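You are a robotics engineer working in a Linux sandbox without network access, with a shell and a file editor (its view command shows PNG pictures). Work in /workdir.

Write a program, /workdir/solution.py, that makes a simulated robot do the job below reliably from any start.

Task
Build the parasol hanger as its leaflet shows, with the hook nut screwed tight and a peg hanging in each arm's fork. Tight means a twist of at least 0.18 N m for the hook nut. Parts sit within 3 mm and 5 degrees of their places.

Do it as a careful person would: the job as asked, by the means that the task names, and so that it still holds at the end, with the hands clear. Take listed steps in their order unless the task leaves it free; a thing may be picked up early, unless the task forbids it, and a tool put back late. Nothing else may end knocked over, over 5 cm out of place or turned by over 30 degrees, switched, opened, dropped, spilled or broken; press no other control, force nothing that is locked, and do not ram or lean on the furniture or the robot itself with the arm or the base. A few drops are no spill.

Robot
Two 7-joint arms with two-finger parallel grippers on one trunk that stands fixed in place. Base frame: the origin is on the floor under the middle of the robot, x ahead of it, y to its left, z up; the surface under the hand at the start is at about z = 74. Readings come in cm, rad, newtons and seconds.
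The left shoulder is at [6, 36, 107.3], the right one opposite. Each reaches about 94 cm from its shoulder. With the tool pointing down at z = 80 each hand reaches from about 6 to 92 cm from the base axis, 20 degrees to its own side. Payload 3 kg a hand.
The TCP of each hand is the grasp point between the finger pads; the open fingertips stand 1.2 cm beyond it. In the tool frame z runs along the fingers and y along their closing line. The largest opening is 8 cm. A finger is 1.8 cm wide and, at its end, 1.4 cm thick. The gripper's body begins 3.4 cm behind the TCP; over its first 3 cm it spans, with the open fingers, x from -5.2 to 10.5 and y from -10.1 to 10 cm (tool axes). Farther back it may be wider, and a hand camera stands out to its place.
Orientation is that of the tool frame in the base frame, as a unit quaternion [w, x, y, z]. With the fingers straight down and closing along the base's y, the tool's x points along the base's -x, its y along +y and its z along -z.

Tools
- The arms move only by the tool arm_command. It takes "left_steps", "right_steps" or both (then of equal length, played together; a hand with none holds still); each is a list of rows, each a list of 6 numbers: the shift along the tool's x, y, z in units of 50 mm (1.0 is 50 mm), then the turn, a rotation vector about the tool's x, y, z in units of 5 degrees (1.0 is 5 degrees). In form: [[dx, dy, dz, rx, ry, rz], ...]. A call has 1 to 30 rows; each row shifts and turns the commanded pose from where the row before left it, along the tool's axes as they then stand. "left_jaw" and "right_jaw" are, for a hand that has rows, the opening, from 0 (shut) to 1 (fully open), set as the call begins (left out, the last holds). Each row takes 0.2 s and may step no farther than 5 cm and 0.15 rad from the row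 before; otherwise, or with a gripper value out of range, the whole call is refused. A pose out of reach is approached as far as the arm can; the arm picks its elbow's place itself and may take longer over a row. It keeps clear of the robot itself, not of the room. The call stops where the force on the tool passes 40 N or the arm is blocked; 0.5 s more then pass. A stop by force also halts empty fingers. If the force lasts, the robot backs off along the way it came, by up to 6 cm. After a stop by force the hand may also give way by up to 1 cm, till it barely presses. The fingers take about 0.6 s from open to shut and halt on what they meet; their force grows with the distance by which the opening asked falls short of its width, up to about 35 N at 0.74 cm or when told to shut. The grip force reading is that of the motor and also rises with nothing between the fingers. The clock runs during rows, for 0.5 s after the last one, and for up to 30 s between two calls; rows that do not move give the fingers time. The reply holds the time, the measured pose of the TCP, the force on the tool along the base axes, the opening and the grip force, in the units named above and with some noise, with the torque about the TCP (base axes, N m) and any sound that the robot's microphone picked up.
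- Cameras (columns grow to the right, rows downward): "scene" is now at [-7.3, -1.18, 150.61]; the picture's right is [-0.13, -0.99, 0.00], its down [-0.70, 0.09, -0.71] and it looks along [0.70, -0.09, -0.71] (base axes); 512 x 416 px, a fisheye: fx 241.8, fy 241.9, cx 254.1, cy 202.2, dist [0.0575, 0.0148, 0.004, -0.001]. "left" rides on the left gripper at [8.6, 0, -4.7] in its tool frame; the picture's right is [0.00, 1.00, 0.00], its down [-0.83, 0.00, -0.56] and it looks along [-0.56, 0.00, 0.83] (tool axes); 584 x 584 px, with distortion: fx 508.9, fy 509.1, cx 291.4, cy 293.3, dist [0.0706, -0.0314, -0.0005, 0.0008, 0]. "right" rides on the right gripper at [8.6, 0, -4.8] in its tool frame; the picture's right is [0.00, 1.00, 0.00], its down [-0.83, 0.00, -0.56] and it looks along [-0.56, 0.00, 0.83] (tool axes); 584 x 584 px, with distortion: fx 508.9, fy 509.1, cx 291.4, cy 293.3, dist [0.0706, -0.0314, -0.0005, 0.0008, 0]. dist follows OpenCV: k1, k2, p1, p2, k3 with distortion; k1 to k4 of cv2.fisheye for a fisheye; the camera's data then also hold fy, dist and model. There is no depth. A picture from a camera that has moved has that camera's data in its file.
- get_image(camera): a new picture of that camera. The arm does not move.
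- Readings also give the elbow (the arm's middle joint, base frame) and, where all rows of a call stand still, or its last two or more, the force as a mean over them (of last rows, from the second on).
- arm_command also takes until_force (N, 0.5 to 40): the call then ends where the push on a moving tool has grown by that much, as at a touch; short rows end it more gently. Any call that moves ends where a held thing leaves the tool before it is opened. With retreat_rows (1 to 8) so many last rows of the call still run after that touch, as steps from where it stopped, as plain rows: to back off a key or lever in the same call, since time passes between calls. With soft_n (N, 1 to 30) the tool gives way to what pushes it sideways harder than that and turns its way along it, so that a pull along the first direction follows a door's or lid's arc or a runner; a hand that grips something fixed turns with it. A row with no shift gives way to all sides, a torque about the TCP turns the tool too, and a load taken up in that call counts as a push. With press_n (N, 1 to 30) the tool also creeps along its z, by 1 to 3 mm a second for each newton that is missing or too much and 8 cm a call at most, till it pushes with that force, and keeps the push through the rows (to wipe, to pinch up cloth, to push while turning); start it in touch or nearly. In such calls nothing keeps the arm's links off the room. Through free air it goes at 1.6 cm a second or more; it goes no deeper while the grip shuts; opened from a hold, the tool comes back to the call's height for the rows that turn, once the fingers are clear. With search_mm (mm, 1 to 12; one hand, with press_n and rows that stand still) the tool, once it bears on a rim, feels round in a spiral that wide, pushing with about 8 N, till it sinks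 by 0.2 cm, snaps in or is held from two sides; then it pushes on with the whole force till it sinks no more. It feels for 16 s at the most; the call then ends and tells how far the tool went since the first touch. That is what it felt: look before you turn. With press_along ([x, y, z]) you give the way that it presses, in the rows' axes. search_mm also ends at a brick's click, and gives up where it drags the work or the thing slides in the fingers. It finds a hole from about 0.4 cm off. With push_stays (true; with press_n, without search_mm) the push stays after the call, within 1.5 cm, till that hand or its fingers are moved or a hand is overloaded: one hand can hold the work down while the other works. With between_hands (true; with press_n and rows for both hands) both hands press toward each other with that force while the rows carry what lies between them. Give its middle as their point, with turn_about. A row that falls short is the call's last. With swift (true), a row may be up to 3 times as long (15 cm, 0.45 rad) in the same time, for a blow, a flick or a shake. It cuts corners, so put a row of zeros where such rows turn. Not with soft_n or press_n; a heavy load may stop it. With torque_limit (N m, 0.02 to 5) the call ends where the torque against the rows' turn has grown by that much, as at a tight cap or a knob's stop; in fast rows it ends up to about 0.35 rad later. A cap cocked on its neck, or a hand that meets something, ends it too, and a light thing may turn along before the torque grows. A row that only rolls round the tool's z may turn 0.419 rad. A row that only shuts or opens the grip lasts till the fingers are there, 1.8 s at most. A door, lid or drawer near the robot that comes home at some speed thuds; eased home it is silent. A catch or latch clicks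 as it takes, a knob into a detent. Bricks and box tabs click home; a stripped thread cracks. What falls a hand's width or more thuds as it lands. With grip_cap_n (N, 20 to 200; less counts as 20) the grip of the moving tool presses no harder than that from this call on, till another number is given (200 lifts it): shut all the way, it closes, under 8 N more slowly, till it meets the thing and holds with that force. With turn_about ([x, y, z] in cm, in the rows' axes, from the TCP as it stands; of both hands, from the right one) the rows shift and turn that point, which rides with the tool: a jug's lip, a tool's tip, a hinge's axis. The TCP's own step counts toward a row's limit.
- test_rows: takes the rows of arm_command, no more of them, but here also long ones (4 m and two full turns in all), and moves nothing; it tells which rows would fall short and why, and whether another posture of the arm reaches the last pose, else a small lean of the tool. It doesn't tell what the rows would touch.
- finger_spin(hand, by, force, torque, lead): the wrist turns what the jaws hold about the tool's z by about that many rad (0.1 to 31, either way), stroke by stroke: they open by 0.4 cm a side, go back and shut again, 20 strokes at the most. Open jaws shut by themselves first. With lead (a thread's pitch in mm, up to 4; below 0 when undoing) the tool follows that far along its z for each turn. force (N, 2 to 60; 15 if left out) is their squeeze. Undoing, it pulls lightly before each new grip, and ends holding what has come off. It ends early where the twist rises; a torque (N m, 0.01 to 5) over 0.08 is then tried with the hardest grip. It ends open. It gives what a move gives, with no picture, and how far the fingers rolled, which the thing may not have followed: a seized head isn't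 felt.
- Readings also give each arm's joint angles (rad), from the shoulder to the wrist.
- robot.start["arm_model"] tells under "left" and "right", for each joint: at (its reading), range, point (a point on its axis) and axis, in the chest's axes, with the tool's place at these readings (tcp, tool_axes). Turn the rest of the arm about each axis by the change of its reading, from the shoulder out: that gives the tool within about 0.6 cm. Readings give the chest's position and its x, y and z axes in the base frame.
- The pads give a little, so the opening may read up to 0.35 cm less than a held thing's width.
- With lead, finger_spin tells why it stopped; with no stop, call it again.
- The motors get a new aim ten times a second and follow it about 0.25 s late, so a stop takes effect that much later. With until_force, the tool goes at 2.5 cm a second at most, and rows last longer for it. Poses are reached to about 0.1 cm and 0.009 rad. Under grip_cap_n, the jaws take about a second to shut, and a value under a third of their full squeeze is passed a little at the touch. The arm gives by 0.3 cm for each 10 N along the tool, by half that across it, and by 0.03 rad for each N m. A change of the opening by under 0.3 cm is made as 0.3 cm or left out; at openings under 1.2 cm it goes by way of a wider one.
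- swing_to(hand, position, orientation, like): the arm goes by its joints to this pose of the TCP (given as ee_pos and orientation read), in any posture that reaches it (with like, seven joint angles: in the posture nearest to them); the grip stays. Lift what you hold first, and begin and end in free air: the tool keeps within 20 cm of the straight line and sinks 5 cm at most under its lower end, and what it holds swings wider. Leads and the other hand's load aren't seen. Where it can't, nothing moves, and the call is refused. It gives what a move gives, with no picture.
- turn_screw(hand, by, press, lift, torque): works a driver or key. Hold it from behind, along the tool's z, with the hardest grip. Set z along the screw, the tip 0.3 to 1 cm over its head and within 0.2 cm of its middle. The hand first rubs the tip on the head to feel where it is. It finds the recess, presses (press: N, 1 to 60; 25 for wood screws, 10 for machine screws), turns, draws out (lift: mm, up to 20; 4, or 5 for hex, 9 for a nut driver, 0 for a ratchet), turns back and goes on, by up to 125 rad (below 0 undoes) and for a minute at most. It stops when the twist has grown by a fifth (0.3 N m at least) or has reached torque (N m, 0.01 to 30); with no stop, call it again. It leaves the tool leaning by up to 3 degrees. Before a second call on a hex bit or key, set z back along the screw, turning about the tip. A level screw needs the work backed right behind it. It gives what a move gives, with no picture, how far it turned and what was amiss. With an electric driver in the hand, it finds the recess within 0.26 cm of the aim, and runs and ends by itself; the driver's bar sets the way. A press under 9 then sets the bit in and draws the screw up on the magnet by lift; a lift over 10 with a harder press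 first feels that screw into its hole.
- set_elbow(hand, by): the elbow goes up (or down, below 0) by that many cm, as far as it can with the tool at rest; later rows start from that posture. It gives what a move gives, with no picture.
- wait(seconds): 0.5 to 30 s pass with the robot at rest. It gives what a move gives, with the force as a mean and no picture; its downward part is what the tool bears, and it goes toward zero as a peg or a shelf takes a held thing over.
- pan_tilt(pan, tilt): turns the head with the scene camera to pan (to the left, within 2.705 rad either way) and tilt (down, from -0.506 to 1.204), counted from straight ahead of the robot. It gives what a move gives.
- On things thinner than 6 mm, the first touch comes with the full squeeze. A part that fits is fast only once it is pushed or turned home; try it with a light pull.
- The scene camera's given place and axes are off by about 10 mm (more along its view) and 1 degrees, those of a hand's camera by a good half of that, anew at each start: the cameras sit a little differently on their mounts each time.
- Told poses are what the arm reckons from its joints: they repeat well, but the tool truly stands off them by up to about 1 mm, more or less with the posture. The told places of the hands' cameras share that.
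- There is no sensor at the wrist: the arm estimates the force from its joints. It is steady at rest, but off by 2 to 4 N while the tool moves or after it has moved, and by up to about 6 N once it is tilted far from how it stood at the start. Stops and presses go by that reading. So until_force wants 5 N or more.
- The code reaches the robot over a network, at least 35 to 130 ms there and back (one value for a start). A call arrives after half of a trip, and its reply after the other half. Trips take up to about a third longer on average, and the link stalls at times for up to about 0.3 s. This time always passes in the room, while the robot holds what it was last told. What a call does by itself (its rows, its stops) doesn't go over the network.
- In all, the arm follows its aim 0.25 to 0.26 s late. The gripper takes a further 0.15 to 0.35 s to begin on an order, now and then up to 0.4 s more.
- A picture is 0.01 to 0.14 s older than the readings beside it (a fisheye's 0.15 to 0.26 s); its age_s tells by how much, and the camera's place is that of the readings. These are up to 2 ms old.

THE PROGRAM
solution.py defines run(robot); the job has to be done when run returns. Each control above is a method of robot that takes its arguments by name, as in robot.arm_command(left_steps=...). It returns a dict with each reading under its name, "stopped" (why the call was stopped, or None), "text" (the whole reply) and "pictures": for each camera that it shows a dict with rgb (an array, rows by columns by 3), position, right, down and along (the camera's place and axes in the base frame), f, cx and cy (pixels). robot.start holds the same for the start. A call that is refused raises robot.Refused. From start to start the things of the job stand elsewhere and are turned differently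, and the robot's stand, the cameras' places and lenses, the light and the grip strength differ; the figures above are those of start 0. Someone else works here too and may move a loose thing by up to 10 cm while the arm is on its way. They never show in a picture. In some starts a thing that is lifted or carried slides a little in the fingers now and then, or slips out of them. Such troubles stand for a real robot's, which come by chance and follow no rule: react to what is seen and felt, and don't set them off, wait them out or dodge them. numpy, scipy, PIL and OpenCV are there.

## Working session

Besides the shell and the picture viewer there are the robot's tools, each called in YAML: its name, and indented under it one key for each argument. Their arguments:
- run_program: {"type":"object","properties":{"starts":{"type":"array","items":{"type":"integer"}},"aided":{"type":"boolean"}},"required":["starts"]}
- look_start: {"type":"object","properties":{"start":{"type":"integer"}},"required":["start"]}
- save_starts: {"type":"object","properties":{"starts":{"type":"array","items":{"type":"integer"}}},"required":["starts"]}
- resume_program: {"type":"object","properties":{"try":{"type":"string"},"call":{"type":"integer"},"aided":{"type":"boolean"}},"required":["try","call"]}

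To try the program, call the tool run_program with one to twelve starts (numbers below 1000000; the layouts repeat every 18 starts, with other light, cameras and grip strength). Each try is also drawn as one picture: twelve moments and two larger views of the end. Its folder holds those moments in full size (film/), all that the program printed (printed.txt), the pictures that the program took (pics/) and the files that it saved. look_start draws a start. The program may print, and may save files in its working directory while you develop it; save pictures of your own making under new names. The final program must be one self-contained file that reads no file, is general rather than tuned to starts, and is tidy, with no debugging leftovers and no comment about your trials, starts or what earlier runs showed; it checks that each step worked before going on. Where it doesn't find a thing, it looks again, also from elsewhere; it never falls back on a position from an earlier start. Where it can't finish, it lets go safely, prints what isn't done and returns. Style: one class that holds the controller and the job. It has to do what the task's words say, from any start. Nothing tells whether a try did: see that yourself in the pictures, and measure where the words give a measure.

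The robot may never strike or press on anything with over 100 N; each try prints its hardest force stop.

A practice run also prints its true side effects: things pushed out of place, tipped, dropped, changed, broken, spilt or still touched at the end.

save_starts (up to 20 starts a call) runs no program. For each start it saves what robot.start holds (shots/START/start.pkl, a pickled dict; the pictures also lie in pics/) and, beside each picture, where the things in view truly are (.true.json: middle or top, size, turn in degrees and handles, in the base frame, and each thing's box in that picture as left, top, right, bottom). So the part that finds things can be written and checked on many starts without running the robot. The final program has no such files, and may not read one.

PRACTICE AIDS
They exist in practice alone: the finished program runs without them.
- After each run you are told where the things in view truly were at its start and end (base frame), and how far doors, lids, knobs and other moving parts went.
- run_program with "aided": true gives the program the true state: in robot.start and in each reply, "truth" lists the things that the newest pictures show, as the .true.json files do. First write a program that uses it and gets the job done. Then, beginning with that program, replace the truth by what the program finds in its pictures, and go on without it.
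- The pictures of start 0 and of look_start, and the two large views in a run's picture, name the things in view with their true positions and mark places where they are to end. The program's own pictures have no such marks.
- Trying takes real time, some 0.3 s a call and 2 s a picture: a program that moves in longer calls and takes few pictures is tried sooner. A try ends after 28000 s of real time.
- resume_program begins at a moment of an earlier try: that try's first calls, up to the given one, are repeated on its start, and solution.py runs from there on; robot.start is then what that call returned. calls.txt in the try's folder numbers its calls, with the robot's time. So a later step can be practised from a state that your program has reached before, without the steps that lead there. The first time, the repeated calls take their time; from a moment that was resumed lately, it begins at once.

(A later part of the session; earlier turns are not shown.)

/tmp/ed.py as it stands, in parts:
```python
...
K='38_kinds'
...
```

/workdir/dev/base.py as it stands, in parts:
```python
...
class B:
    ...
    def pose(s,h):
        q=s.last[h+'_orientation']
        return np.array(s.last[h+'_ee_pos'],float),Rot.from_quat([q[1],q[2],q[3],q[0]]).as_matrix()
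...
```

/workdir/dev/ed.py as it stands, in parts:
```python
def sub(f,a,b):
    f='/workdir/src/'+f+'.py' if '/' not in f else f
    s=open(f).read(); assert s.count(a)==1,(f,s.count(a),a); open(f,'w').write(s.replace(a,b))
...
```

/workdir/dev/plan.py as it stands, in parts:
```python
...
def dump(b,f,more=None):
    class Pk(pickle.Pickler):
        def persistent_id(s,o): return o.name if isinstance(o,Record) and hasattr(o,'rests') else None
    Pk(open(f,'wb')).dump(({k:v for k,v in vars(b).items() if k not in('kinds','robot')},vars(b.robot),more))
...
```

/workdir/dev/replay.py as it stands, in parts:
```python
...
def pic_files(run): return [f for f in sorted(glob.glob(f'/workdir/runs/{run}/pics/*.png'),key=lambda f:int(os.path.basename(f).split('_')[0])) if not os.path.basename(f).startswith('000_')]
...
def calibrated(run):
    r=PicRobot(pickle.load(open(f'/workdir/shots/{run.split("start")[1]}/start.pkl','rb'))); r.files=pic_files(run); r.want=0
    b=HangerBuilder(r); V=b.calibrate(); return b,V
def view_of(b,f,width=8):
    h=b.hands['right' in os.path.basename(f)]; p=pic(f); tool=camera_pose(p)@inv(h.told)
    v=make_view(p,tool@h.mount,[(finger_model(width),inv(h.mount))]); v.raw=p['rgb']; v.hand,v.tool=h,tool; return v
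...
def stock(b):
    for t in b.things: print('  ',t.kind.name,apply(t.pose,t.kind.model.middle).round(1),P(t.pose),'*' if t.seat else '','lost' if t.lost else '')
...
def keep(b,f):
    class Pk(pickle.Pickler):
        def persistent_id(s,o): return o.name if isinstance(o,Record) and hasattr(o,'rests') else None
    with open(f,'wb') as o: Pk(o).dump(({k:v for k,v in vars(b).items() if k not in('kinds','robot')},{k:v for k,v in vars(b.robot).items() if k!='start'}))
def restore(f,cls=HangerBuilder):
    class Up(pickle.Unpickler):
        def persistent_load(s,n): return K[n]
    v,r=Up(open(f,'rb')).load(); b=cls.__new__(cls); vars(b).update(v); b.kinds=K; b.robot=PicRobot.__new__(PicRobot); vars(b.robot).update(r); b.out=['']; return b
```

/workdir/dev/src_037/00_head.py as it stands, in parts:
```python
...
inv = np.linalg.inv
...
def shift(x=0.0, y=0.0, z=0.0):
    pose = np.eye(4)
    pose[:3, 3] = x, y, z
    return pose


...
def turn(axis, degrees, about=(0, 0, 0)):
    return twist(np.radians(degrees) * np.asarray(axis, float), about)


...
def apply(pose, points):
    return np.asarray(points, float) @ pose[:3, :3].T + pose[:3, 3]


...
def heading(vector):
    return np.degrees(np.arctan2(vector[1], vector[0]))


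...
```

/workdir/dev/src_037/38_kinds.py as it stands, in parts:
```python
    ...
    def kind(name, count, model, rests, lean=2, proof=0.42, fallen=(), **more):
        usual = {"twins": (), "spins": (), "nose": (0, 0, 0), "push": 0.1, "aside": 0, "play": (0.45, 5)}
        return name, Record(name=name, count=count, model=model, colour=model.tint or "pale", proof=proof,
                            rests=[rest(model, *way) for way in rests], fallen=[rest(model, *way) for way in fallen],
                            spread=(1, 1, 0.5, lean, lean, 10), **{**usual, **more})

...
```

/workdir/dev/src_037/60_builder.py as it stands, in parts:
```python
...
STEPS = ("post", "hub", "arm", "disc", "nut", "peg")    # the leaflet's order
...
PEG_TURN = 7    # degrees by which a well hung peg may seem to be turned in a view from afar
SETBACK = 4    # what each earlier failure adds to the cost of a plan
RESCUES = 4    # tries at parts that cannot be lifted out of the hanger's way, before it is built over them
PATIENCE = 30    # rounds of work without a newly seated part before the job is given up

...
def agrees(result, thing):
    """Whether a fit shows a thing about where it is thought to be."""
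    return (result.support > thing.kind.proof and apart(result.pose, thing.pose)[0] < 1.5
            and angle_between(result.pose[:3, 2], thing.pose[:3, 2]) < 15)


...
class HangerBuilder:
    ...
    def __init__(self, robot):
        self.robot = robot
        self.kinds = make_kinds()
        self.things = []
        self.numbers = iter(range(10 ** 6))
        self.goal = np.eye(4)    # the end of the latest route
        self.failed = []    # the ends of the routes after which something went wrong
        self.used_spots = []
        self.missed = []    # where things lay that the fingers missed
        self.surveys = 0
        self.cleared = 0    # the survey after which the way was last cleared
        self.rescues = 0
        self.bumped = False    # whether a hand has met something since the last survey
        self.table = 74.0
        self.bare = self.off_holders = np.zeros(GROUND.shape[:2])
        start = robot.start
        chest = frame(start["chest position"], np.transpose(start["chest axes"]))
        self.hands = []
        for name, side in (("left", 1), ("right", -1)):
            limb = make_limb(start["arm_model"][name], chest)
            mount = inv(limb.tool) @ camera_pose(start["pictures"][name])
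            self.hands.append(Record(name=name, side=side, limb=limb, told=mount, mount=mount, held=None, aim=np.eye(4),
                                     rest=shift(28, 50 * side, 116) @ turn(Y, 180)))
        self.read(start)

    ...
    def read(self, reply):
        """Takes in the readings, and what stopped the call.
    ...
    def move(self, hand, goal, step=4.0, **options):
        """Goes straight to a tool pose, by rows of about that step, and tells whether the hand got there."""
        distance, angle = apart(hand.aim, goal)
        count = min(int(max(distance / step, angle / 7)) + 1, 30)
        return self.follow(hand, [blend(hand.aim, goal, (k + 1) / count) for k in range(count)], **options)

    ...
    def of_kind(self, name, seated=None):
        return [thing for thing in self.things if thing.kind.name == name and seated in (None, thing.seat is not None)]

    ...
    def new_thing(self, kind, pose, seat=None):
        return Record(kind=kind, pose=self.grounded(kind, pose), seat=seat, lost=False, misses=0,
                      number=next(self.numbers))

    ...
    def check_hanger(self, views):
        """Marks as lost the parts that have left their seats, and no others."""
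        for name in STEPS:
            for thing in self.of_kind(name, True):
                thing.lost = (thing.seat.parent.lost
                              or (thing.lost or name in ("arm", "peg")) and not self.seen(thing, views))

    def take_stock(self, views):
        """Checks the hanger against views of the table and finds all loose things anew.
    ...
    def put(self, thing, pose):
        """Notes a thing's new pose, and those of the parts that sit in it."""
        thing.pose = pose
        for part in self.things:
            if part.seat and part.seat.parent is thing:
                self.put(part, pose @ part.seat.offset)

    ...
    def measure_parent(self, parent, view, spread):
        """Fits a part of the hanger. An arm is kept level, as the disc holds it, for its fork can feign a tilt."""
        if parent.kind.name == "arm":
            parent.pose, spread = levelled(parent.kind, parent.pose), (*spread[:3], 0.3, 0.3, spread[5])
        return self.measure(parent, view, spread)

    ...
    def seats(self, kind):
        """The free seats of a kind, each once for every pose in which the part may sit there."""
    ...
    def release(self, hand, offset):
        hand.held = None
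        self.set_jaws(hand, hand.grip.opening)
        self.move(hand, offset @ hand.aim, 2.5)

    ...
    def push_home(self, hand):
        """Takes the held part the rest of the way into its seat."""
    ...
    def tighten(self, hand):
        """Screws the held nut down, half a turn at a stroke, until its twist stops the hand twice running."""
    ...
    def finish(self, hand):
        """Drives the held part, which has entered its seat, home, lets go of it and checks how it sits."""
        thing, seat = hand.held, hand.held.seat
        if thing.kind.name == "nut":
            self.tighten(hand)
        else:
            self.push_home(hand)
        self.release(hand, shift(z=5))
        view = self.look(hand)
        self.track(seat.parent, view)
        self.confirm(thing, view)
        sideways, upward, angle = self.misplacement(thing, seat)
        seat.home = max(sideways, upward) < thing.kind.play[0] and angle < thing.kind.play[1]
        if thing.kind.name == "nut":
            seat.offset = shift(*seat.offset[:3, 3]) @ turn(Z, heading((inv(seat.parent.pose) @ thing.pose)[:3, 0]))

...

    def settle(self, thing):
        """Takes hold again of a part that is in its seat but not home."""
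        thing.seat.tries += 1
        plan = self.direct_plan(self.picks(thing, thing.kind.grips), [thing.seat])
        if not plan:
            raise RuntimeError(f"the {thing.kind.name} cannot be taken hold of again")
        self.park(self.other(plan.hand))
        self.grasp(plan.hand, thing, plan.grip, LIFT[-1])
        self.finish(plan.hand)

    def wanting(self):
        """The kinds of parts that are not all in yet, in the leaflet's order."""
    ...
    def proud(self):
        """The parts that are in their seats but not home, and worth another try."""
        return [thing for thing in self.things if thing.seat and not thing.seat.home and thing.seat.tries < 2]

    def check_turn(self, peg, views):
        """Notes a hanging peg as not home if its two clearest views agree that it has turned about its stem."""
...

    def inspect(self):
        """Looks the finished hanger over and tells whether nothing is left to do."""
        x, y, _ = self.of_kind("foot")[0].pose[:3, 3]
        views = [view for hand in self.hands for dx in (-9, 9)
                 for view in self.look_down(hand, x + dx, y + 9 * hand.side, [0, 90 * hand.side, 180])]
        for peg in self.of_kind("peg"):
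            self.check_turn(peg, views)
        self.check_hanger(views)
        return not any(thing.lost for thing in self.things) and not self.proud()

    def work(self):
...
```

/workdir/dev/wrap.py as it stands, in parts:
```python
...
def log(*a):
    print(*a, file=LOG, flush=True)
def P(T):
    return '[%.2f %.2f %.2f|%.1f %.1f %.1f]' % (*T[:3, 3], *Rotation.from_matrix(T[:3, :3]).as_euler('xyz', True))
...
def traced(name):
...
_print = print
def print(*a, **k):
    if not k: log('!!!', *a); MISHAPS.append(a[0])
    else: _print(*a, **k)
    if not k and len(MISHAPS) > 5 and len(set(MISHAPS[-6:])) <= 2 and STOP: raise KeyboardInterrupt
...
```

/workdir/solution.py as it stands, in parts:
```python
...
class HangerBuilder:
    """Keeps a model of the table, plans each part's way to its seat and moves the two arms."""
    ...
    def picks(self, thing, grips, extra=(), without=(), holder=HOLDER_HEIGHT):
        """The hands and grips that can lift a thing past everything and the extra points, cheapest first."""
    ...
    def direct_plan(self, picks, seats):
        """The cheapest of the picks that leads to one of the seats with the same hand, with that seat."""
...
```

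```bash
cd /workdir; export OMP_NUM_THREADS=1 OPENBLAS_NUM_THREADS=1; cat > /tmp/c.py <<'E'
exec(open('/workdir/dev/replay.py').read())
run,x,y,yaw=A[0],*map(float,A[1:4]); nlast=int(A[4])
f=f'/tmp/b{run[-3:]}.pkl'
if os.path.exists(f): b=restore(f)
else: b,V=calibrated(run); keep(b,f)
def thing(name,pose): 
    t=Record(kind=K[name],pose=pose,seat=None,lost=False,misses=0,number=0); b.things.append(t); return t
b.things=[]
hubz=b.table+1.15+13.8
arms=[thing('arm',shift(x,y,hubz)@turn(Z,yaw+a)@shift(1.5,0,0.32)) for a in range(0,360,45)]
homes=[a.pose for a in arms]
for f in pic_files(run)[-nlast:]:
    v=view_of(b,f,3.3); out=[]
    for i,(a,h) in enumerate(zip(arms,homes)):
        a.pose=h
        r=b.measure_parent(a,v,(0.3,0.3,0.1,1,1,3)); a.pose=h
        if r.count>60 and r.support>0.4:
            out.append('%d:%+.1f/%+.2f(%.2f)'%(i*45,heading((inv(h)@r.pose)[:3,0]),apply(inv(h)@r.pose,(12.72,0,1.5))[1],r.support))
    print(os.path.basename(f),v.tool[:3,3].round(),' '.join(out),flush=True)
E
timeout 550 python /tmp/c.py 038_start224 66 1 0 62
```

```text
1.5661416053771973
692_left.png [71.  6. 96.] 0:+1.8/+0.37(0.78) 45:+1.9/+0.45(0.79) 90:+2.1/+0.50(0.76)
702_right.png [42. -5. 82.] 
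714_right.png [36. 15. 83.] 
720_right.png [36. 15. 83.] 
725_right.png [36. 21. 83.] 
736_right.png [44. -0. 88.] 180:+3.3/+0.54(0.81)
742_left.png [44.  8. 93.] 180:-0.7/+0.44(0.58) 270:-8.7/-0.68(0.51) 315:+0.8/+0.41(0.47)
758_left.png [61. -4. 95.] 135:+1.8/+0.32(0.78) 180:+2.0/+0.41(0.83) 270:+1.7/+0.58(0.86) 315:+2.0/+0.67(0.74)
762_left.png [61. -4. 93.] 135:+1.6/+0.22(0.58) 180:+1.7/+0.31(0.77) 225:+1.7/+0.41(0.52) 270:+1.7/+0.60(0.77) 315:+1.8/+0.67(0.70)
767_left.png [61. -4. 97.] 135:+1.4/+0.29(0.73) 180:+1.4/+0.34(0.84) 225:+1.4/+0.38(0.83) 270:+1.4/+0.47(0.85) 315:+1.4/+0.46(0.78)
778_right.png [46.  5. 83.] 
786_right.png [66.  1. 99.] 0:+2.3/+0.33(0.77) 45:+1.7/+0.34(0.76) 90:+1.1/+0.39(0.73) 135:+1.4/+0.58(0.49) 315:+2.3/+0.38(0.72)
791_right.png [66.  1. 95.] 0:+2.3/+0.28(0.71) 45:+1.5/+0.21(0.62) 90:+0.9/+0.33(0.71) 315:+2.4/+0.36(0.58)
796_right.png [66.  0. 98.] 0:+2.1/+0.32(0.67) 45:+1.6/+0.36(0.65) 90:+1.0/+0.40(0.65) 135:+1.3/+0.55(0.53) 315:+2.2/+0.36(0.75)
804_left.png [30. -3. 83.] 
813_left.png [36.  0. 88.] 
818_right.png [ 36. -10.  96.] 135:+4.1/+0.37(0.74)
832_right.png [ 66.   0. 103.] 0:+1.1/+0.24(0.73) 45:+0.9/+0.36(0.74) 90:+0.5/+0.40(0.66) 180:+2.3/+0.63(0.55) 225:+2.4/+0.45(0.69) 270:+2.6/+0.32(0.77) 315:+1.7/+0.21(0.62)
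836_right.png [ 66.   1. 100.] 0:+1.1/+0.29(0.73) 45:+1.0/+0.39(0.76) 90:+0.4/+0.44(0.66) 180:+2.4/+0.90(0.54) 225:+2.6/+0.47(0.68) 270:+2.8/+0.30(0.73) 315:+1.8/+0.18(0.57)
839_right.png [ 66.   0. 100.] 0:+1.4/+0.08(0.65) 45:+1.6/+0.46(0.76) 90:+1.0/+0.64(0.67) 180:+2.5/+1.03(0.56) 225:+3.2/+0.76(0.72) 270:+3.4/+0.40(0.72) 315:+2.1/+0.10(0.56)
885_right.png [ 66.   1. 104.] 0:-0.5/-0.21(0.77) 45:-0.3/-0.04(0.73) 90:-0.2/+0.13(0.58) 135:-0.2/+0.17(0.55) 180:+0.0/+0.12(0.73) 225:-0.3/-0.16(0.79) 270:-0.4/-0.29(0.69) 315:-0.3/-0.14(0.60)
890_right.png [ 71. -21.  90.] 
904_right.png [ 56.  11. 100.] 45:-0.2/-0.39(0.61) 90:+0.5/-0.25(0.57) 180:-0.4/+0.20(0.54) 225:-0.1/+0.33(0.49)
909_right.png [56. 11. 93.] 
915_right.png [56. 11. 98.] 90:+0.1/-0.26(0.58) 135:-0.1/-0.00(0.53) 180:-1.0/+0.06(0.52)
924_right.png [ 75. -19.  89.] 
935_right.png [ 52.   0. 100.] 90:+0.3/-0.15(0.63) 135:+0.8/-0.07(0.61) 225:-0.9/-0.07(0.62) 270:-0.3/+0.14(0.63)
940_right.png [52.  1. 93.] 
946_right.png [52.  1. 98.] 135:+0.9/-0.09(0.65) 180:-0.5/-0.15(0.51) 225:-0.8/-0.01(0.57)
952_right.png [ 73. -24.  89.] 
964_right.png [ 56.  -9. 101.] 135:+1.1/+0.13(0.51) 180:+0.2/-0.19(0.63) 270:-0.7/-0.17(0.71) 315:-0.3/+0.07(0.56)
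969_right.png [56. -9. 93.] 
976_right.png [56. -9. 98.] 180:+0.2/-0.18(0.71) 225:-0.6/-0.31(0.53) 270:-0.4/+0.00(0.67)
983_right.png [ 77. -22.  90.] 
994_right.png [ 66.  15. 100.] 45:+0.1/-0.11(0.79) 135:-0.9/+0.14(0.64)
999_right.png [66. 15. 94.] 90:-0.6/+0.02(0.41)
1005_right.png [66. 15. 98.] 45:+0.2/-0.19(0.62) 90:-0.5/+0.05(0.63) 135:-1.1/+0.18(0.81)
1014_left.png [ 66.  15. 100.] 0:-2.4/-0.64(0.92) 45:-1.0/-0.38(0.73) 90:-1.1/-0.07(0.52) 135:-1.8/-0.07(0.65) 180:-2.1/-0.16(0.56)
1023_left.png [66. 15. 98.] 45:-1.4/-0.40(0.54) 90:-0.4/+0.16(0.52) 135:-1.8/+0.03(0.61)
1033_right.png [ 76. -32.  90.] 
1046_right.png [ 76.  -9. 100.] 0:-0.4/-0.07(0.73) 45:-0.1/+0.26(0.67) 225:+0.2/-0.21(0.56) 270:-0.7/-0.61(0.67)
1051_right.png [ 75.  -9. 100.] 0:-0.3/+0.00(0.75) 45:-0.2/+0.30(0.69) 225:-0.2/-0.30(0.60) 270:-0.7/-0.61(0.70)
1056_right.png [75. -9. 94.] 315:-1.1/-0.54(0.46)
1062_right.png [75. -9. 98.] 0:-0.2/+0.04(0.73) 270:-1.1/-0.70(0.70) 315:-1.6/-0.63(0.51)
1067_right.png [ 80. -30.  90.] 
1079_right.png [ 66. -13. 101.] 0:-0.1/+0.14(0.67) 180:+0.9/+0.05(0.65) 225:-0.1/-0.41(0.66) 315:-1.2/-0.34(0.60)
1084_right.png [ 65. -13. 100.] 0:+0.3/+0.19(0.68) 180:+0.8/+0.08(0.62) 225:-0.1/-0.39(0.63) 315:-1.2/-0.25(0.62)
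1090_right.png [ 65. -13.  93.] 270:-0.8/-0.51(0.40)
1096_right.png [ 65. -13.  98.] 225:+0.4/-0.24(0.72) 270:-1.1/-0.53(0.54) 315:-1.4/-0.34(0.71)
1101_right.png [ 78. -26.  90.] 
1110_right.png [ 81.  -0. 101.] 0:-1.1/-0.55(0.58) 45:-0.2/-0.01(0.92)
1115_right.png [ 80.  -1. 101.] 0:-1.0/-0.54(0.79) 45:-0.3/+0.06(0.83)
1120_right.png [80.  0. 94.] 
1126_right.png [80.  0. 98.] 0:-2.5/-0.83(0.51) 45:-0.6/-0.10(0.96)
1133_right.png [ 75. -28.  90.] 
1147_right.png [ 75.  13. 100.] 45:-0.7/-0.27(0.76)
1153_right.png [76. 11. 94.] 
1159_right.png [76. 11. 98.] 45:-1.2/-0.33(0.63)
1167_left.png [ 57.  14. 118.] 0:-3.1/-0.86(0.60) 45:-1.5/-0.49(0.51) 90:-0.7/-0.17(0.50) 135:-0.7/-0.03(0.65) 180:-1.2/-0.10(0.51) 225:-1.4/-0.23(0.63) 270:-1.8/-0.42(0.56) 315:-2.4/-0.64(0.59)
1170_left.png [ 75.  14. 118.] 0:-3.2/-0.75(0.59) 45:-1.7/-0.36(0.65) 90:-0.9/-0.10(0.62) 135:-0.8/-0.07(0.57) 180:-1.3/-0.23(0.57) 225:-1.3/-0.37(0.67) 270:-1.9/-0.51(0.64) 315:-2.2/-0.59(0.68)
1176_right.png [ 57. -13. 117.] 0:-2.7/-0.73(0.63) 45:-1.1/-0.37(0.66) 90:+0.0/-0.01(0.60) 135:+0.0/+0.14(0.58) 180:-0.5/+0.05(0.63) 225:-0.8/-0.07(0.68) 270:-1.2/-0.25(0.60) 315:-1.8/-0.49(0.67)
1179_right.png [ 75. -13. 117.] 0:-2.7/-0.81(0.59) 45:-1.2/-0.40(0.67) 90:-0.2/+0.00(0.44) 180:-0.5/+0.11(0.52) 225:-0.7/-0.05(0.65) 270:-1.2/-0.31(0.62) 315:-1.7/-0.55(0.56)
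```

```bash
cd /workdir; ls -lt dev | head -20; cat dev/build.sh; ls runs | tail -30; for d in runs/034* runs/035* runs/037*; do echo $d; ls $d; done; tail -60 $(ls -d runs/035*|head -1)/solution.py
```

```text
total 452
-rw-r--r-- 1 agent agent 107724 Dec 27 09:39 all.py
drwxr-xr-x 2 agent agent   4096 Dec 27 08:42 src_037
-rw-r--r-- 1 agent agent   1042 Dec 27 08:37 sheet.py
drwxr-xr-x 2 agent agent   4096 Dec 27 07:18 src_036
-rw-r--r-- 1 agent agent   1272 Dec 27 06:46 insp.py
drwxr-xr-x 2 agent agent   4096 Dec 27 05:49 src_032
-rw-r--r-- 1 agent agent   4817 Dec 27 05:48 plan.py
-rw-r--r-- 1 agent agent   6717 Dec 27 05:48 wrap.py
-rw-r--r-- 1 agent agent   1905 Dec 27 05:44 lev.py
-rw-r--r-- 1 agent agent   1007 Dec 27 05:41 sup.py
-rw-r--r-- 1 agent agent   2220 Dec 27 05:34 replay.py
drwxr-xr-x 2 agent agent   4096 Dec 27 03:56 src_031
drwxr-xr-x 2 agent agent   4096 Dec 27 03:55 src_031pre
drwxr-xr-x 2 agent agent   4096 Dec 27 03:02 src_030
-rw-r--r-- 1 agent agent   1517 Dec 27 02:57 state.py
-rw-r--r-- 1 agent agent   1067 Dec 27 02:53 pegyaw.py
-rw-r--r-- 1 agent agent    881 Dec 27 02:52 moved.py
drwxr-xr-x 2 agent agent   4096 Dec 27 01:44 src_029
-rw-r--r-- 1 agent agent   2132 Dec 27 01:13 mc.py
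#!/bin/bash
# usage: build.sh final | build.sh [STOP_T] [RUN_DIR CALL] ; dev/extra.py is appended when present
cd /workdir
cat src/*.py > solution.py
[ "$1" = final ] && exit
python - "$@" <<'PY'
import sys,base64,zlib,os
a=sys.argv[1:]; stop=float(a[0]) if a else 0
st=base64.b64encode(zlib.compress(open(f'runs/{a[1]}/state_{a[2]}.pkl','rb').read())).decode() if len(a)>2 else ''
open('solution.py','a').write(f'\nSTOP={stop}\nCALL0={a[2] if st else 0}\nSTATE={st!r}\n'+open('dev/wrap.py').read()+(open('dev/extra.py').read() if os.path.exists('dev/extra.py') else ''))
PY
031_start203
031_start204
031_start205
031_start206
031_start207
033_start208
033_start209
033_start210
033_start211
033_start212
033_start213
033_start214
033_start215
035_start82
036_start216
036_start217
036_start218
036_start219
036_start220
036_start221
036_start222
036_start223
038_start224
038_start225
038_start226
038_start227
038_start228
038_start229
038_start230
038_start231
runs/034*
runs/035_start82
calls.txt
dump.pkl
film
film.png
log.txt
pics
printed.txt
solution.py
state_870.pkl
state_892.pkl
state_907.pkl
runs/037*
        r = f(self, *a, **k)
        if name in QUIET and name != 'look': log(' =', name, before, '->', describe(r), '%.1fs' % (time.process_time() - t))
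        if name in ('measure', 'measure_load') and DUMP:
            FITS.append(dict(call=self.robot.n, kind=th.kind.name, before=pose0, pose=r.pose, support=r.support, spread=a[2] if name == 'measure' else None,
                             others=[(o.kind.name, o.pose) for o in self.things if o is not th and not o.lost], views=[a[1].serial], held=name != 'measure'))
        if name == 'take_stock': log('   STOCK table %.2f' % self.table, *[describe(t) + ('*' if t.seat else '') for t in self.things])
        if name == 'look' and DUMP:
            r.serial = len(VIEWS); p = self.robot.last['pictures'][a[0].name]
            VIEWS.append(dict(call=self.robot.n, hand=a[0].name, tool=r.tool, mount=a[0].mount, width=a[0].width, truth=self.robot.last.get('truth'), pic={**p, 'rgb': cv2.imencode('.png', p['rgb'])[1]}))
        return r
    setattr(HangerBuilder, name, g)
FITS, VIEWS, DUMP, MISHAPS = [], [], True, []
QUIET = ('measure', 'measure_lying', 'measure_load', 'direct_plan', 'passing_plan', 'look', 'line_up', 'misplacement')
for _n in QUIET + ('calibrate', 'take_stock', 'put_aside', 'survey', 'grasp', 'release', 'insert', 'set_down', 'add', 'restage', 'tighten', 'settle', 'feel', 'hand_over', 'push_home', 'confirm', 'clear_way', 'inspect', 'drag', 'rescue', 'find_strays', 'let_go'):
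    if hasattr(HangerBuilder, _n): traced(_n)
def save_state(b):
    class Pk(pickle.Pickler):
        def persistent_id(s, o):
            return o.name if isinstance(o, Record) and hasattr(o, 'rests') else None
    with open('state_%d.pkl' % b.robot.n, 'wb') as f: Pk(f).dump({k: v for k, v in vars(b).items() if k not in ('robot', 'kinds')})
    log('CHECKPOINT', b.robot.n)
def load_state(b, data):
    import io
    class Up(pickle.Unpickler):
        def persistent_load(s, n): return b.kinds[n]
    vars(b).update(Up(io.BytesIO(data)).load())
def checkpointed(name):
    f = getattr(HangerBuilder, name)
    def g(self, *a, **k):
        save_state(self)
        if STOP and self.robot.t > STOP: raise KeyboardInterrupt
        return f(self, *a, **k)
    setattr(HangerBuilder, name, g)
checkpointed('work')
_print = print
def print(*a, **k):
    if not k: log('!!!', *a); MISHAPS.append(a[0])
    else: _print(*a, **k)
    if not k and len(MISHAPS) > 5 and len(set(MISHAPS[-6:])) <= 2 and STOP: raise KeyboardInterrupt
def run(robot):
    global LOG
    LOG = open('log.txt', 'w'); t0 = time.time()
    try:
        if STATE:
            b = HangerBuilder.__new__(HangerBuilder); b.robot = Proxy(robot); b.kinds = make_kinds()
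            load_state(b, zlib.decompress(base64.b64decode(STATE)))
            b.robot.h = 'left'
            b.used_spots = getattr(b, 'used_spots', []); b.cleared = getattr(b, 'cleared', 0); b.missed = getattr(b, 'missed', []); b.bumped = getattr(b, 'bumped', False); b.rescues = getattr(b, 'rescues', 0)
            if not hasattr(b, 'off_holders'): b.off_holders = holder_distance(b.bare, b.table, b.things)
            b.read(b.robot.wait(seconds=0.5))
            RESUME(b)
        else:
            b = HangerBuilder(Proxy(robot)); b.robot.h = 'left'; MAIN(b)
    except BaseException:
        log(traceback.format_exc()); _print(traceback.format_exc().strip().split('\n')[-1][:150])
    log('END real %.0f cpu %.0f' % (time.time() - t0, time.process_time()))
    for t in b.things: log('  ', describe(t), t.seat is not None, t.lost, t.seat and t.seat.home)
    pickle.dump(dict(fits=FITS, views=VIEWS), open('dump.pkl', 'wb'))
def MAIN(b): b.build()
def RESUME(b): b.build()ls: cannot access 'runs/034*': No such file or directory
ls: cannot access 'runs/037*': No such file or directory
```

save_starts:
  starts: [225,226,227,228,230,231]

```text
shots/225: start.pkl, pics/000_scene.true.json, pics/000_right.true.json, pics/000_left.true.json
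shots/226: start.pkl, pics/000_scene.true.json, pics/000_right.true.json, pics/000_left.true.json
shots/227: start.pkl, pics/000_scene.true.json, pics/000_right.true.json, pics/000_left.true.json
shots/228: start.pkl, pics/000_scene.true.json, pics/000_right.true.json, pics/000_left.true.json
shots/230: start.pkl, pics/000_scene.true.json, pics/000_right.true.json, pics/000_left.true.json
shots/231: start.pkl, pics/000_scene.true.json, pics/000_right.true.json, pics/000_left.true.json
```

```bash
cd /workdir; export OMP_NUM_THREADS=1 OPENBLAS_NUM_THREADS=1; cat > /tmp/e.py <<'E'
exec(open('/workdir/dev/ed.py').read())
sub(B,'''SETBACK = 4    #''','''ARM_SKEW = 1.3    # degrees by which an arm may point aside in its slot, which has about twice that play
SETBACK = 4    #''')
sub(B,'''PATIENCE = 30 ''','''STRAIGHTENINGS = 4    # tries at arms that point aside
PATIENCE = 30 ''')
sub(B,'''        self.rescues = 0
''','''        self.rescues = self.straightenings = 0
''')
sub(B,'''        """Drives the held part, which has entered its seat, home, lets go of it and checks how it sits."""
        thing, seat = hand.held, hand.held.seat
        if thing.kind.name == "nut":
            self.tighten(hand)
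        else:
            self.push_home(hand)
        self.release(hand, shift(z=5))
''','''        """Drives the held part, which has entered its seat, home and leaves it there."""
        thing = hand.held
        if thing.kind.name == "nut":
            self.tighten(hand)
        else:
            self.push_home(hand)
        self.leave(hand, thing)

    def leave(self, hand, thing):
        """Lets go of a part in its seat and checks how it sits."""
        seat = thing.seat
        self.release(hand, shift(z=5))
''')
sub(B,'''    def settle(self, thing):
        """Takes hold again of a part that is in its seat but not home."""
        thing.seat.tries += 1
        plan =''','''    def retake(self, thing):
        """Takes hold again of a part in its seat, and returns the hand that holds it."""
        plan =''')
sub(B,'''        self.finish(plan.hand)

''','''        return plan.hand

    def settle(self, thing):
        """Tries once more to get a part home that is in its seat."""
        thing.seat.tries += 1
        self.finish(self.retake(thing))

    def straighten(self, peg, skew):
        """Swings an arm back in its slot by that many degrees, by the peg that hangs in it."""
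        self.straightenings += 1
        hand, arm = self.retake(peg), peg.seat.parent
        swing = turn(Z, -skew, arm.pose[:3, 3])
        self.move(hand, swing @ hand.aim, 0.1, until_force=8)
        self.put(arm, swing @ arm.pose)
        self.leave(hand, peg)

''')
sub(B,'''    def inspect(self):
        """Looks the finished hanger over and tells whether nothing is left to do."""
''','''    def skews(self, arms, views):
        """By how many degrees each arm points aside of its place in the star that they make together."""
        rows = []
        for view in views:
            results = [self.measure_parent(arm, view, (0.4, 0.4, 0.3, 1, 1, 3)) for arm in arms]
            row = np.ma.array([heading((inv(arm.seat.parent.pose @ arm.seat.offset) @ result.pose)[:3, 0])
                               for arm, result in zip(arms, results)],
                              mask=[result.count < 60 or not agrees(result, arm) for arm, result in zip(arms, results)])
            rows.append(row - np.ma.median(row))
        return np.ma.median(np.ma.array(rows), axis=0).filled(0)

    def inspect(self):
        """Looks the finished hanger over, straightens a skew arm and tells whether nothing was left to do."""
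''')
sub(B,'''        for peg in self.of_kind("peg"):
            self.check_turn(peg, views)
        self.check_hanger(views)
        return not any(thing.lost for thing in self.things) and not self.proud()
''','''        pegs = self.of_kind("peg")
        for peg in pegs:
            self.check_turn(peg, views)
        self.check_hanger(views)
        if any(thing.lost for thing in self.things) or self.proud():
            return False
        skew, peg = max(zip(self.skews([peg.seat.parent for peg in pegs], views), pegs), key=lambda pair: abs(pair[0]))
        if abs(skew) < ARM_SKEW or self.straightenings == STRAIGHTENINGS:
            return True
        self.straighten(peg, skew)
        return False
''')
E
python /tmp/e.py; awk 'length>120' src/*.py; cat dev/state.py | head -30; sed -n 1,45p dev/wrap.py | cut -c1-200; ls dev/extra.py; sed -n 213,242p src/60_builder.py
cat > /tmp/d.py <<'E'
exec(open('/workdir/dev/replay.py').read())
def built(run,x,y,yaw,stock=False):
    b,V=calibrated(run)
    b.things=[]
    if stock: b.take_stock(V); b.things=[t for t in b.things if t.kind.name not in STEPS]
    else: b.things=[b.new_thing(K['foot'],shift(x,y,b.table))]
    b.of_kind('foot')[0].pose=shift(x,y,b.table)@turn(Z,yaw)
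    for name in STEPS:
        for i in range(K[name].count):
            s=b.seats(K[name])[0]; s.home=True; b.things.append(b.new_thing(K[name],s.parent.pose@s.offset,s))
    return b
if __name__=='__main__' and A[0]!='x':
  for spec in A:
    run,x,y,yaw=spec.split(','); b=built('038_start'+run,float(x),float(y),float(yaw))
    V=[view_of(b,f) for f in pic_files('038_start'+run)[-4:]]
    t=time.time(); s=b.skews(b.of_kind('arm'),V); print(run,s.round(1),'%.1fs'%(time.time()-t),flush=True)
    for v in V: print('     ',b.skews(b.of_kind('arm'),[v]).round(1))
E
(timeout 500 python /tmp/d.py 224,66,1,0 225,66,6,-1 226,61,6,-2 227,61,1,-1 > /tmp/d1.txt 2>&1 &  timeout 500 python /tmp/d.py 228,61,-9,0 229,71,-9,1 230,61,-4,0 231,61,6,1 > /tmp/d2.txt 2>&1; wait); cat /tmp/d1.txt /tmp/d2.txt
```

```text
"""helpers to load a run's checkpoint into the dry builder"""
import sys; A=sys.argv[1:]; sys.argv=sys.argv[:1]; exec(open('/workdir/dev/plan.py').read()); n=0
def load(run,call):
    class Up(pickle.Unpickler):
        def persistent_load(s,n): return K[n]
    b=Dry.__new__(Dry); vars(b).update(Up(open(f'/workdir/runs/{run}/state_{call}.pkl','rb')).load()); b.kinds=K; b.out=['']; b.missed=getattr(b,'missed',[]); b.bumped=False
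    if not hasattr(b,'off_holders'): b.off_holders=holder_distance(b.bare,b.table,b.things)
    r=b.robot=Fake.__new__(Fake); r.short=0; r.want=0
    r.L,r.q,r.T,r.w=({h.name:getattr(h,a) for h in b.hands} for a in('limb','joints','pose','width'))
    return b
def why_route(b,h,g):
    sc=b.surroundings(h,h.held); load=apply(inv(h.grip.pose), h.held.kind.model.skin[::2]) if h.held else np.array([(0,0,-2)])
    (q,),(c,)=postures(h.limb,[g]); print(h.name,'from',h.pose[:3,3],'goal',g[:3,3],'z',g[:3,2],'x',g[:3,0],'cost',c,'q',q,'now',h.joints)
    e1=b.exits(h,sc,load,h.pose,h.joints); e2=b.exits(h,sc,load,g,q)
    print(' out',[e[0] for e in e1],'in',[e[0] for e in e2])
    print(' room at in',[round(swing_room(sc,h.limb,e[2],e[2],h.width,load,0),1) for e in e2],'out',[round(swing_room(sc,h.limb,e[2],e[2],h.width,load,0),1) for e in e1])
    print(' limb',[limb_room(sc,h.limb,e[2][None]).round(1)[0] for e in e2],'tool',[round(tool_room(sc,e[1],h.width),1) for e in e2])
    print(' best swing',max(swing_room(sc,h.limb,a[2],e[2],h.width,load,0) for a in e1 for e in e2))


# ================= development wrapper (not part of the final program)
import pickle, time, base64, zlib, traceback, warnings
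warnings.simplefilter('ignore')
LOG = None
def log(*a):
    print(*a, file=LOG, flush=True)
def P(T):
    return '[%.2f %.2f %.2f|%.1f %.1f %.1f]' % (*T[:3, 3], *Rotation.from_matrix(T[:3, :3]).as_euler('xyz', True))
class Proxy:
    def __init__(s, r): s.r = r; s.start = r.start; s.Refused = r.Refused; s.n = CALL0; s.pic = 0; s.truth = {}; s.t = 0
    def __getattr__(s, name):
        def f(**k):
            try: r = getattr(s.r, name)(**k)
            except s.r.Refused as e: log('   REFUSED', name, e); raise
            s.n += 1
            for t in r.get('truth') or []: s.truth[t['name'], tuple(t['centre'])] = t
            if name == 'get_image': s.pic += 1; s.last = r; log('   #%d pic' % s.n, k['camera']); return r
            s.t = r['t']
            h = k.get('hand') or ('left' if 'left_steps' in k else 'right' if 'right_steps' in k else s.h); s.h = h
            o = {a: b for a, b in k.items() if a not in ('hand', 'position', 'orientation', 'like', 'seconds') and 'steps' not in a}
            n = len(k.get(h + '_steps', []))
            extra = [l for l in r['text'].split('\n') if not l.startswith(('t:', 'left_', 'right_', 'chest', 'head', 'truth', 'left joints', 'right joints'))]
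            log('   #%d %.1f' % (s.n, r['t']), name[:5], h[0], n or '', o or '', r[h + '_ee_pos'], 'F', r[h + '_force'], 'Tz', r[h + '_ft_torque'][2], 'w', r[h + '_gripper_width'], r['stopped'] or '',
                'dq %.2f' % np.abs(np.array(k['like']) - r[h + '_joint angles']).max() if 'like' in k else '')
            return r
        return f
def describe(x):
    if isinstance(x, np.ndarray) and x.shape == (4, 4): return P(x)
    if isinstance(x, Record):
        if hasattr(x, 'limb'): return x.name
        if hasattr(x, 'support'): return 'fit%s sup %.2f n%d sd %s' % (P(x.pose), x.support, x.count, np.round(np.sqrt(x.covariance.diagonal()) * [1, 1, 1, 57, 57, 57], 2))
        if hasattr(x, 'passing'): return 'plan(%s %s %s cost %.1f %s)' % (describe(x.thing), x.hand.name, P(x.grip.pose), x.cost, x.passing and (P(x.passing.grip.pose), P(x.passing.meeting)))
        if hasattr(x, 'lost'): return x.kind.name + P(x.pose)
        if hasattr(x, 'opening'): return 'grip' + P(x.pose)
        if hasattr(x, 'offset'): return 'seat' + P(x.parent.pose @ x.offset)
    if isinstance(x, tuple) and len(x) == 3 and np.isscalar(x[0]): return '%.2f %.2f %.1f' % x
    if isinstance(x, (list, tuple)): return '(%d)' % len(x)
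    if isinstance(x, Record): return ''
    return str(x)[:50]
def traced(name):
    f = getattr(HangerBuilder, name)
    def g(self, *a, **k):
        t = time.process_time()
        if apart(hand.pose, hand.rest)[0] > 2:
            self.travel(hand, hand.rest)

    # ------------------------------------------------------------ seeing

    def look(self, hand):
        """A view from a hand's camera, taken once the arm is at rest."""
        self.read(self.robot.wait(seconds=0.5))
        picture = self.robot.get_image(camera=hand.name)["pictures"][hand.name]
        hand.pose = camera_pose(picture) @ inv(hand.told)
        camera = hand.pose @ hand.mount
        view = make_view(picture, camera, [(finger_model(each.width), inv(camera) @ each.pose)
                                           for each in self.hands if each is hand or each.held])
        view.hand, view.tool = hand, hand.pose
        return view

    def look_down(self, hand, x, y, angles, height=SURVEY_HEIGHT):
        """A view from above a place, at the first of those headings that the arm can take."""
        self.park(self.other(hand))
        tools = [overhead(x, y, self.table + height, angle) @ inv(hand.mount) for angle in angles]
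        for tool, cost in zip(tools, postures(hand.limb, tools)[1]):
            if np.isfinite(cost):
                self.travel(hand, tool)
                return [self.look(hand)]
        return []

    def remount(self, hand, mount, views):
        hand.mount = mount
        for view in views:
            if view.hand is hand:
1.1960856914520264
0.9296793937683105
ls: cannot access 'dev/extra.py': No such file or directory
```

```bash
cd /workdir; export OMP_NUM_THREADS=1 OPENBLAS_NUM_THREADS=1; head -8 dev/plan.py | cut -c1-200; sed -i "s/^if __name__=='__main__' and A\[0\]!='x':/if A[0]!='x':/" /tmp/d.py
(timeout 500 python /tmp/d.py 224,66,1,0 225,66,6,-1 226,61,6,-2 227,61,1,-1 > /tmp/d1.txt 2>&1 &  timeout 500 python /tmp/d.py 228,61,-9,0 229,71,-9,1 230,61,-4,0 231,61,6,1 > /tmp/d2.txt 2>&1; wait); cat /tmp/d1.txt /tmp/d2.txt
```

```text
"""kinematic dry run of the planner on the surveyed layouts"""
__name__='x'; exec(open('dev/det.py').read())
import os
class Fake:
    class Refused(Exception): pass
    def __init__(s,start):
        s.start=start; chest=frame(start['chest position'],np.transpose(start['chest axes']))
        s.L={h:make_limb(start['arm_model'][h],chest) for h in('left','right')}; s.q={h:s.L[h].at.copy() for h in s.L}; s.T={h:s.L[h].tool for h in s.L}; s.w={h:8 for h in s.L}; s.short=0
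0.7911942005157471
224 [-1.7 -0.2  0.7  0.8  0.3  0.2 -0.2 -0.8] 4.6s
      [-1.7 -0.1  0.8  0.8  0.3  0.1 -0.3 -0.9]
      [-1.7 -0.1  0.6  0.7  0.4  0.1 -0.3 -0.7]
      [-1.7 -0.2  0.8  0.9  0.4  0.2 -0.2 -0.8]
      [-1.7 -0.3  0.7  0.8  0.3  0.2 -0.2 -0.8]
225 [-0.  -0.2 -0.8  0.8 -0.   0.4  0.   0. ] 4.5s
      [ 0.  -0.  -0.7  0.9  0.   0.3 -0.   0. ]
      [ 0.  -0.2 -0.9  0.7 -0.   0.4 -0.1  0.2]
      [-0.1 -0.2 -0.8  0.8  0.   0.5  0.  -0. ]
      [-0.  -0.3 -0.8  0.8 -0.2  0.5  0.   0. ]
226 [ 0.9  0.1 -0.1 -0.2 -0.6 -0.2  0.2  0.4] 4.5s
      [ 1.1  0.2  0.  -0.1 -0.6 -0.3  0.2  0. ]
      [ 0.9  0.2 -0.2 -0.2 -0.6 -0.2  0.2  0.4]
      [ 0.  -0.1  0.   0.  -0.4 -0.   0.2  0.4]
      [ 0.9  0.1 -0.1 -0.2 -0.6 -0.1  0.2  0.3]
227 [-1.2 -0.4 -0.7  0.9  0.3  0.5  0.2 -0.2] 4.6s
      [-1.2 -0.4 -0.7  0.9  0.3  0.4  0.1 -0.1]
      [-1.2 -0.4 -0.7  0.9  0.5  0.5  0.2 -0.2]
      [ 0.   0.  -1.   0.7  0.2  0.2 -0.2 -0.6]
      [-1.1 -0.5 -0.6  1.   0.4  0.6  0.2 -0.2]
1.1713588237762451
228 [ 0.5  0.3  0.1 -0.1  0.  -0.2 -0.2 -0. ] 4.5s
      [ 0.   0.4  0.3 -0.   0.  -0.2 -0.1  0. ]
      [ 0.5  0.2  0.1 -0.1  0.  -0.2 -0.4 -0. ]
      [ 0.6  0.3  0.1 -0.1  0.1 -0.2 -0.2 -0.2]
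      [ 0.5  0.3  0.   0.   0.  -0.  -0.1 -0. ]
229 [ 1.1  2.7  0.4  0.2 -0.2 -0.4 -1.6 -1.2] 4.6s
      [ 1.3  2.8  0.6  0.2 -0.2 -0.4 -1.5 -1.1]
      [ 0.9  2.5  0.2 -0.2  0.   0.  -1.7 -1.3]
      [ 1.1  2.7  0.3  0.2 -0.2 -0.4 -1.6 -1.2]
      [ 1.1  2.6  0.5  0.2 -0.2 -0.2 -1.6 -1.2]
230 [ 0.2 -0.2 -0.6 -0.2 -0.4  0.3  0.3  0.5] 4.6s
      [ 0.   0.1 -0.4 -0.1 -0.4  0.5  0.4  0. ]
      [ 0.2 -0.2 -0.6 -0.4 -0.5  0.2  0.3  0.5]
      [ 0.   0.  -0.7 -0.2 -0.4  0.2  0.2  0.4]
      [ 0.2 -0.4 -0.6 -0.2 -0.4  0.3  0.2  0.5]
231 [-1.3  1.3  0.9  0.5 -0.  -0.  -0.9 -0.1] 4.9s
      [ 0.   1.4  0.9  0.4 -0.1 -0.1 -0.9  0. ]
      [-1.3  1.3  0.8  0.4  0.  -0.  -1.  -0.1]
      [-1.2  1.5  0.9  0.5  0.  -0.  -0.9 -0.3]
      [-1.4  1.3  1.   0.6 -0.1  0.1 -0.9 -0.1]
```

```bash
cd /workdir; export OMP_NUM_THREADS=1 OPENBLAS_NUM_THREADS=1; tail -3 runs/038_start229/calls.txt; cat > /tmp/f.py <<'E'
import sys; sys.argv=['f','x']
exec(open('/tmp/d.py').read())
b=built('038_start229',71,-9,1,stock=True); stock(b)
class Pk(pickle.Pickler):
    def persistent_id(s,o): return o.name if isinstance(o,Record) and hasattr(o,'rests') else None
with open('/workdir/runs/038_start229/state_1068.pkl','wb') as o: Pk(o).dump({k:v for k,v in vars(b).items() if k not in('kinds','robot')})
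print(Record, list(vars(b)))
for peg in b.of_kind('peg'):
    t=time.time(); plan=b.direct_plan(b.picks(peg,peg.kind.grips),[peg.seat]); print(P(peg.pose),plan and (plan.hand.name,round(plan.cost,1),P(plan.grip.pose)),'%.1f'%(time.time()-t))
E
python /tmp/f.py
cat > dev/extra.py <<'E'
ARM_SKEW=0.8; STRAIGHTENINGS=6
for _n in ('straighten','leave','retake'): traced(_n)
_sk=HangerBuilder.skews
def sk(self,arms,views):
    r=_sk(self,arms,views); _print('SKEWS',r.round(1)); log('SKEWS',r.round(1)); return r
HangerBuilder.skews=sk
E
dev/build.sh 0 038_start229 1068; mv dev/extra.py dev/extra_skew.py; python -c "import ast;ast.parse(open('solution.py').read())"; ls -la solution.py
```

```text
1066 2050.3 s swing_to
1067 2052.9 s swing_to
1068 2054.7 s swing_to
1.0656628608703613
   leaflet [99.3 -8.7 87.4] [89.7 -8.1 74.1|-0 0 -4]  
   foot [71.  -9.  76.6] [71.0 -9.0 74.1|0 0 1]  
   post [71.  -9.  84.4] [71.0 -9.0 75.3|0 0 1] * 
   hub [71.  -9.  90.3] [71.0 -9.0 89.1|0 0 1] * 
   arm [79.6 -8.9 90.6] [72.5 -9.0 89.4|0 0 1] * 
   arm [77.  -2.8 90.6] [72.0 -7.9 89.4|0 0 46] * 
   arm [70.9 -0.4 90.6] [71.0 -7.5 89.4|0 0 91] * 
   arm [64.8 -3.  90.6] [69.9 -8.0 89.4|0 0 136] * 
   arm [62.4 -9.1 90.6] [69.5 -9.0 89.4|0 0 -179] * 
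   arm [ 65.  -15.2  90.6] [70.0 -10.1 89.4|0 0 -134] * 
   arm [ 71.1 -17.6  90.6] [71.0 -10.5 89.4|0 0 -89] * 
   arm [ 77.2 -15.   90.6] [72.1 -10.0 89.4|0 0 -44] * 
   disc [71.  -9.  91.9] [71.0 -9.0 91.5|0 0 1] * 
   nut [71.  -9.  95.9] [71.0 -9.0 92.4|0 0 1] * 
   peg [85.2 -8.8 88.9] [85.2 -8.8 85.1|0 0 1] * 
   peg [80.9  1.2 88.9] [80.9 1.2 85.1|0 0 46] * 
   peg [70.8  5.2 88.9] [70.8 5.2 85.1|0 0 91] * 
   peg [60.8  0.9 88.9] [60.8 0.9 85.1|0 0 136] * 
   peg [56.8 -9.2 88.9] [56.8 -9.2 85.1|0 0 -179] * 
   peg [ 61.1 -19.2  88.9] [61.1 -19.2 85.1|0 0 -134] * 
   peg [ 71.2 -23.2  88.9] [71.2 -23.2 85.1|0 0 -89] * 
   peg [ 81.2 -18.9  88.9] [81.2 -18.9 85.1|0 0 -44] * 
<class 'types.SimpleNamespace'> ['robot', 'kinds', 'things', 'numbers', 'goal', 'failed', 'used_spots', 'missed', 'surveys', 'cleared', 'rescues', 'straightenings', 'bumped', 'table', 'bare', 'off_holders', 'hands', 'stop']
[85.2 -8.8 85.1|0 0 1] ('right', np.float64(8.7), '[0.0 0.0 8.0|180 -40 -30]') 0.5
[80.9 1.2 85.1|0 0 46] ('left', np.float64(5.4), '[0.0 0.0 8.0|180 -40 -0]') 0.3
[70.8 5.2 85.1|0 0 91] ('left', np.float64(0.0), '[0.0 0.0 7.7|180 0 -0]') 0.2
[60.8 0.9 85.1|0 0 136] ('right', np.float64(0.0), '[0.0 0.0 7.7|180 0 -0]') 0.2
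[56.8 -9.2 85.1|0 0 -179] ('left', np.float64(0.0), '[0.0 0.0 7.7|180 0 -0]') 0.2
[61.1 -19.2 85.1|0 0 -134] ('right', np.float64(0.0), '[0.0 0.0 7.7|180 0 -0]') 0.2
[71.2 -23.2 85.1|0 0 -89] ('right', np.float64(0.0), '[0.0 0.0 7.7|180 0 -0]') 0.2
[81.2 -18.9 85.1|0 0 -44] ('right', np.float64(1.0), '[0.0 0.0 7.9|180 -20 -0]') 0.2
-rw-r--r-- 1 agent agent 356275 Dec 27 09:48 solution.py
```

resume_program:
  try: "038_start229"
  call: 1068

```text
start 229: the program ran to its end; ended at 2556 s after 211 calls; force stops 0; side effects: none; picture: runs/041_start229/film.png
truly, at the start (base frame, cm): parasol post middle [81.2, 3.1, 83.1], turned -178.0 degrees; parasol hub middle [65.3, 28.8, 75.2], turned 5.0 degrees; locking disc middle [91.5, 24.0, 74.4], turned -138.0 degrees; parasol arm middle [52.2, 3.6, 75.1], turned -176.0 degrees; hanging peg middle [77.6, -28.6, 78.6], turned -80.0 degrees; parasol arm middle [78.7, 13.3, 75.1], turned 10.0 degrees; hanging peg middle [78.3, -32.8, 78.6], turned -80.0 degrees; parasol arm middle [65.3, 15.1, 75.9], turned 90.0 degrees; hanging peg middle [79.0, -36.9, 78.6], turned -80.0 degrees; parasol arm middle [53.2, -8.7, 75.1], turned 9.0 degrees; hanging peg middle [79.7, -41.0, 78.6], turned -80.0 degrees; parasol arm middle [59.4, -35.7, 75.9], turned 89.0 degrees; hanging peg middle [81.9, -27.9, 78.6], turned -80.0 degrees; parasol arm middle [40.4, -24.5, 75.1], turned 105.0 degrees; hanging peg middle [82.6, -32.0, 78.6], turned -80.0 degrees; parasol arm middle [67.7, -33.8, 75.9], turned -132.0 degrees
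truly, at the end (base frame, cm): parasol post middle [71.0, -9.0, 84.3], turned -179.0 degrees; parasol hub middle [71.0, -9.0, 90.2], turned 92.0 degrees; locking disc middle [70.9, -9.0, 91.8], turned -150.0 degrees; parasol arm middle [64.7, -3.2, 90.5], turned 137.0 degrees; hanging peg middle [81.3, -18.9, 88.9], turned 137.0 degrees; parasol arm middle [79.6, -8.7, 90.5], turned 3.0 degrees; hanging peg middle [71.2, -23.2, 88.9], turned 93.0 degrees; parasol arm middle [77.2, -15.0, 90.5], turned -44.0 degrees; hanging peg middle [61.2, -19.2, 88.9], turned 46.0 degrees; parasol arm middle [71.1, -17.6, 90.5], turned -90.0 degrees; hanging peg middle [60.7, 0.6, 88.9], turned -43.0 degrees; parasol arm middle [70.7, -0.5, 90.5], turned 92.0 degrees; hanging peg middle [85.1, -8.3, 88.9], turned -177.0 degrees; parasol arm middle [65.1, -15.2, 90.5], turned -134.0 degrees; hanging peg middle [80.8, 1.3, 88.9], turned -132.0 degrees; parasol arm middle [62.4, -9.2, 90.5], turned -179.0 degrees
SKEWS [ 1.1  2.6  0.4  0.2 -0.2 -0.4 -1.5 -1.1]
SKEWS [ 1.1  0.3  0.4  0.2 -0.2 -0.4 -1.5 -1.2]
SKEWS [ 1.1  0.3  0.4  0.2 -0.2 -0.4 -1.6 -1.2]
SKEWS [ 1.1  0.3  0.4  0.2 -0.2 -0.4 -1.  -1.2]
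SKEWS [ 1.1  0.4  0.4  0.2 -0.2 -0.4 -1.  -0.7]
SKEWS [ 1.1  0.3  0.4  0.2 -0.2 -0.4 -1.  -0.7]
SKEWS [ 1.1  0.3  0.4  0.2 -0.2 -0.4 -1.  -0.7]
```

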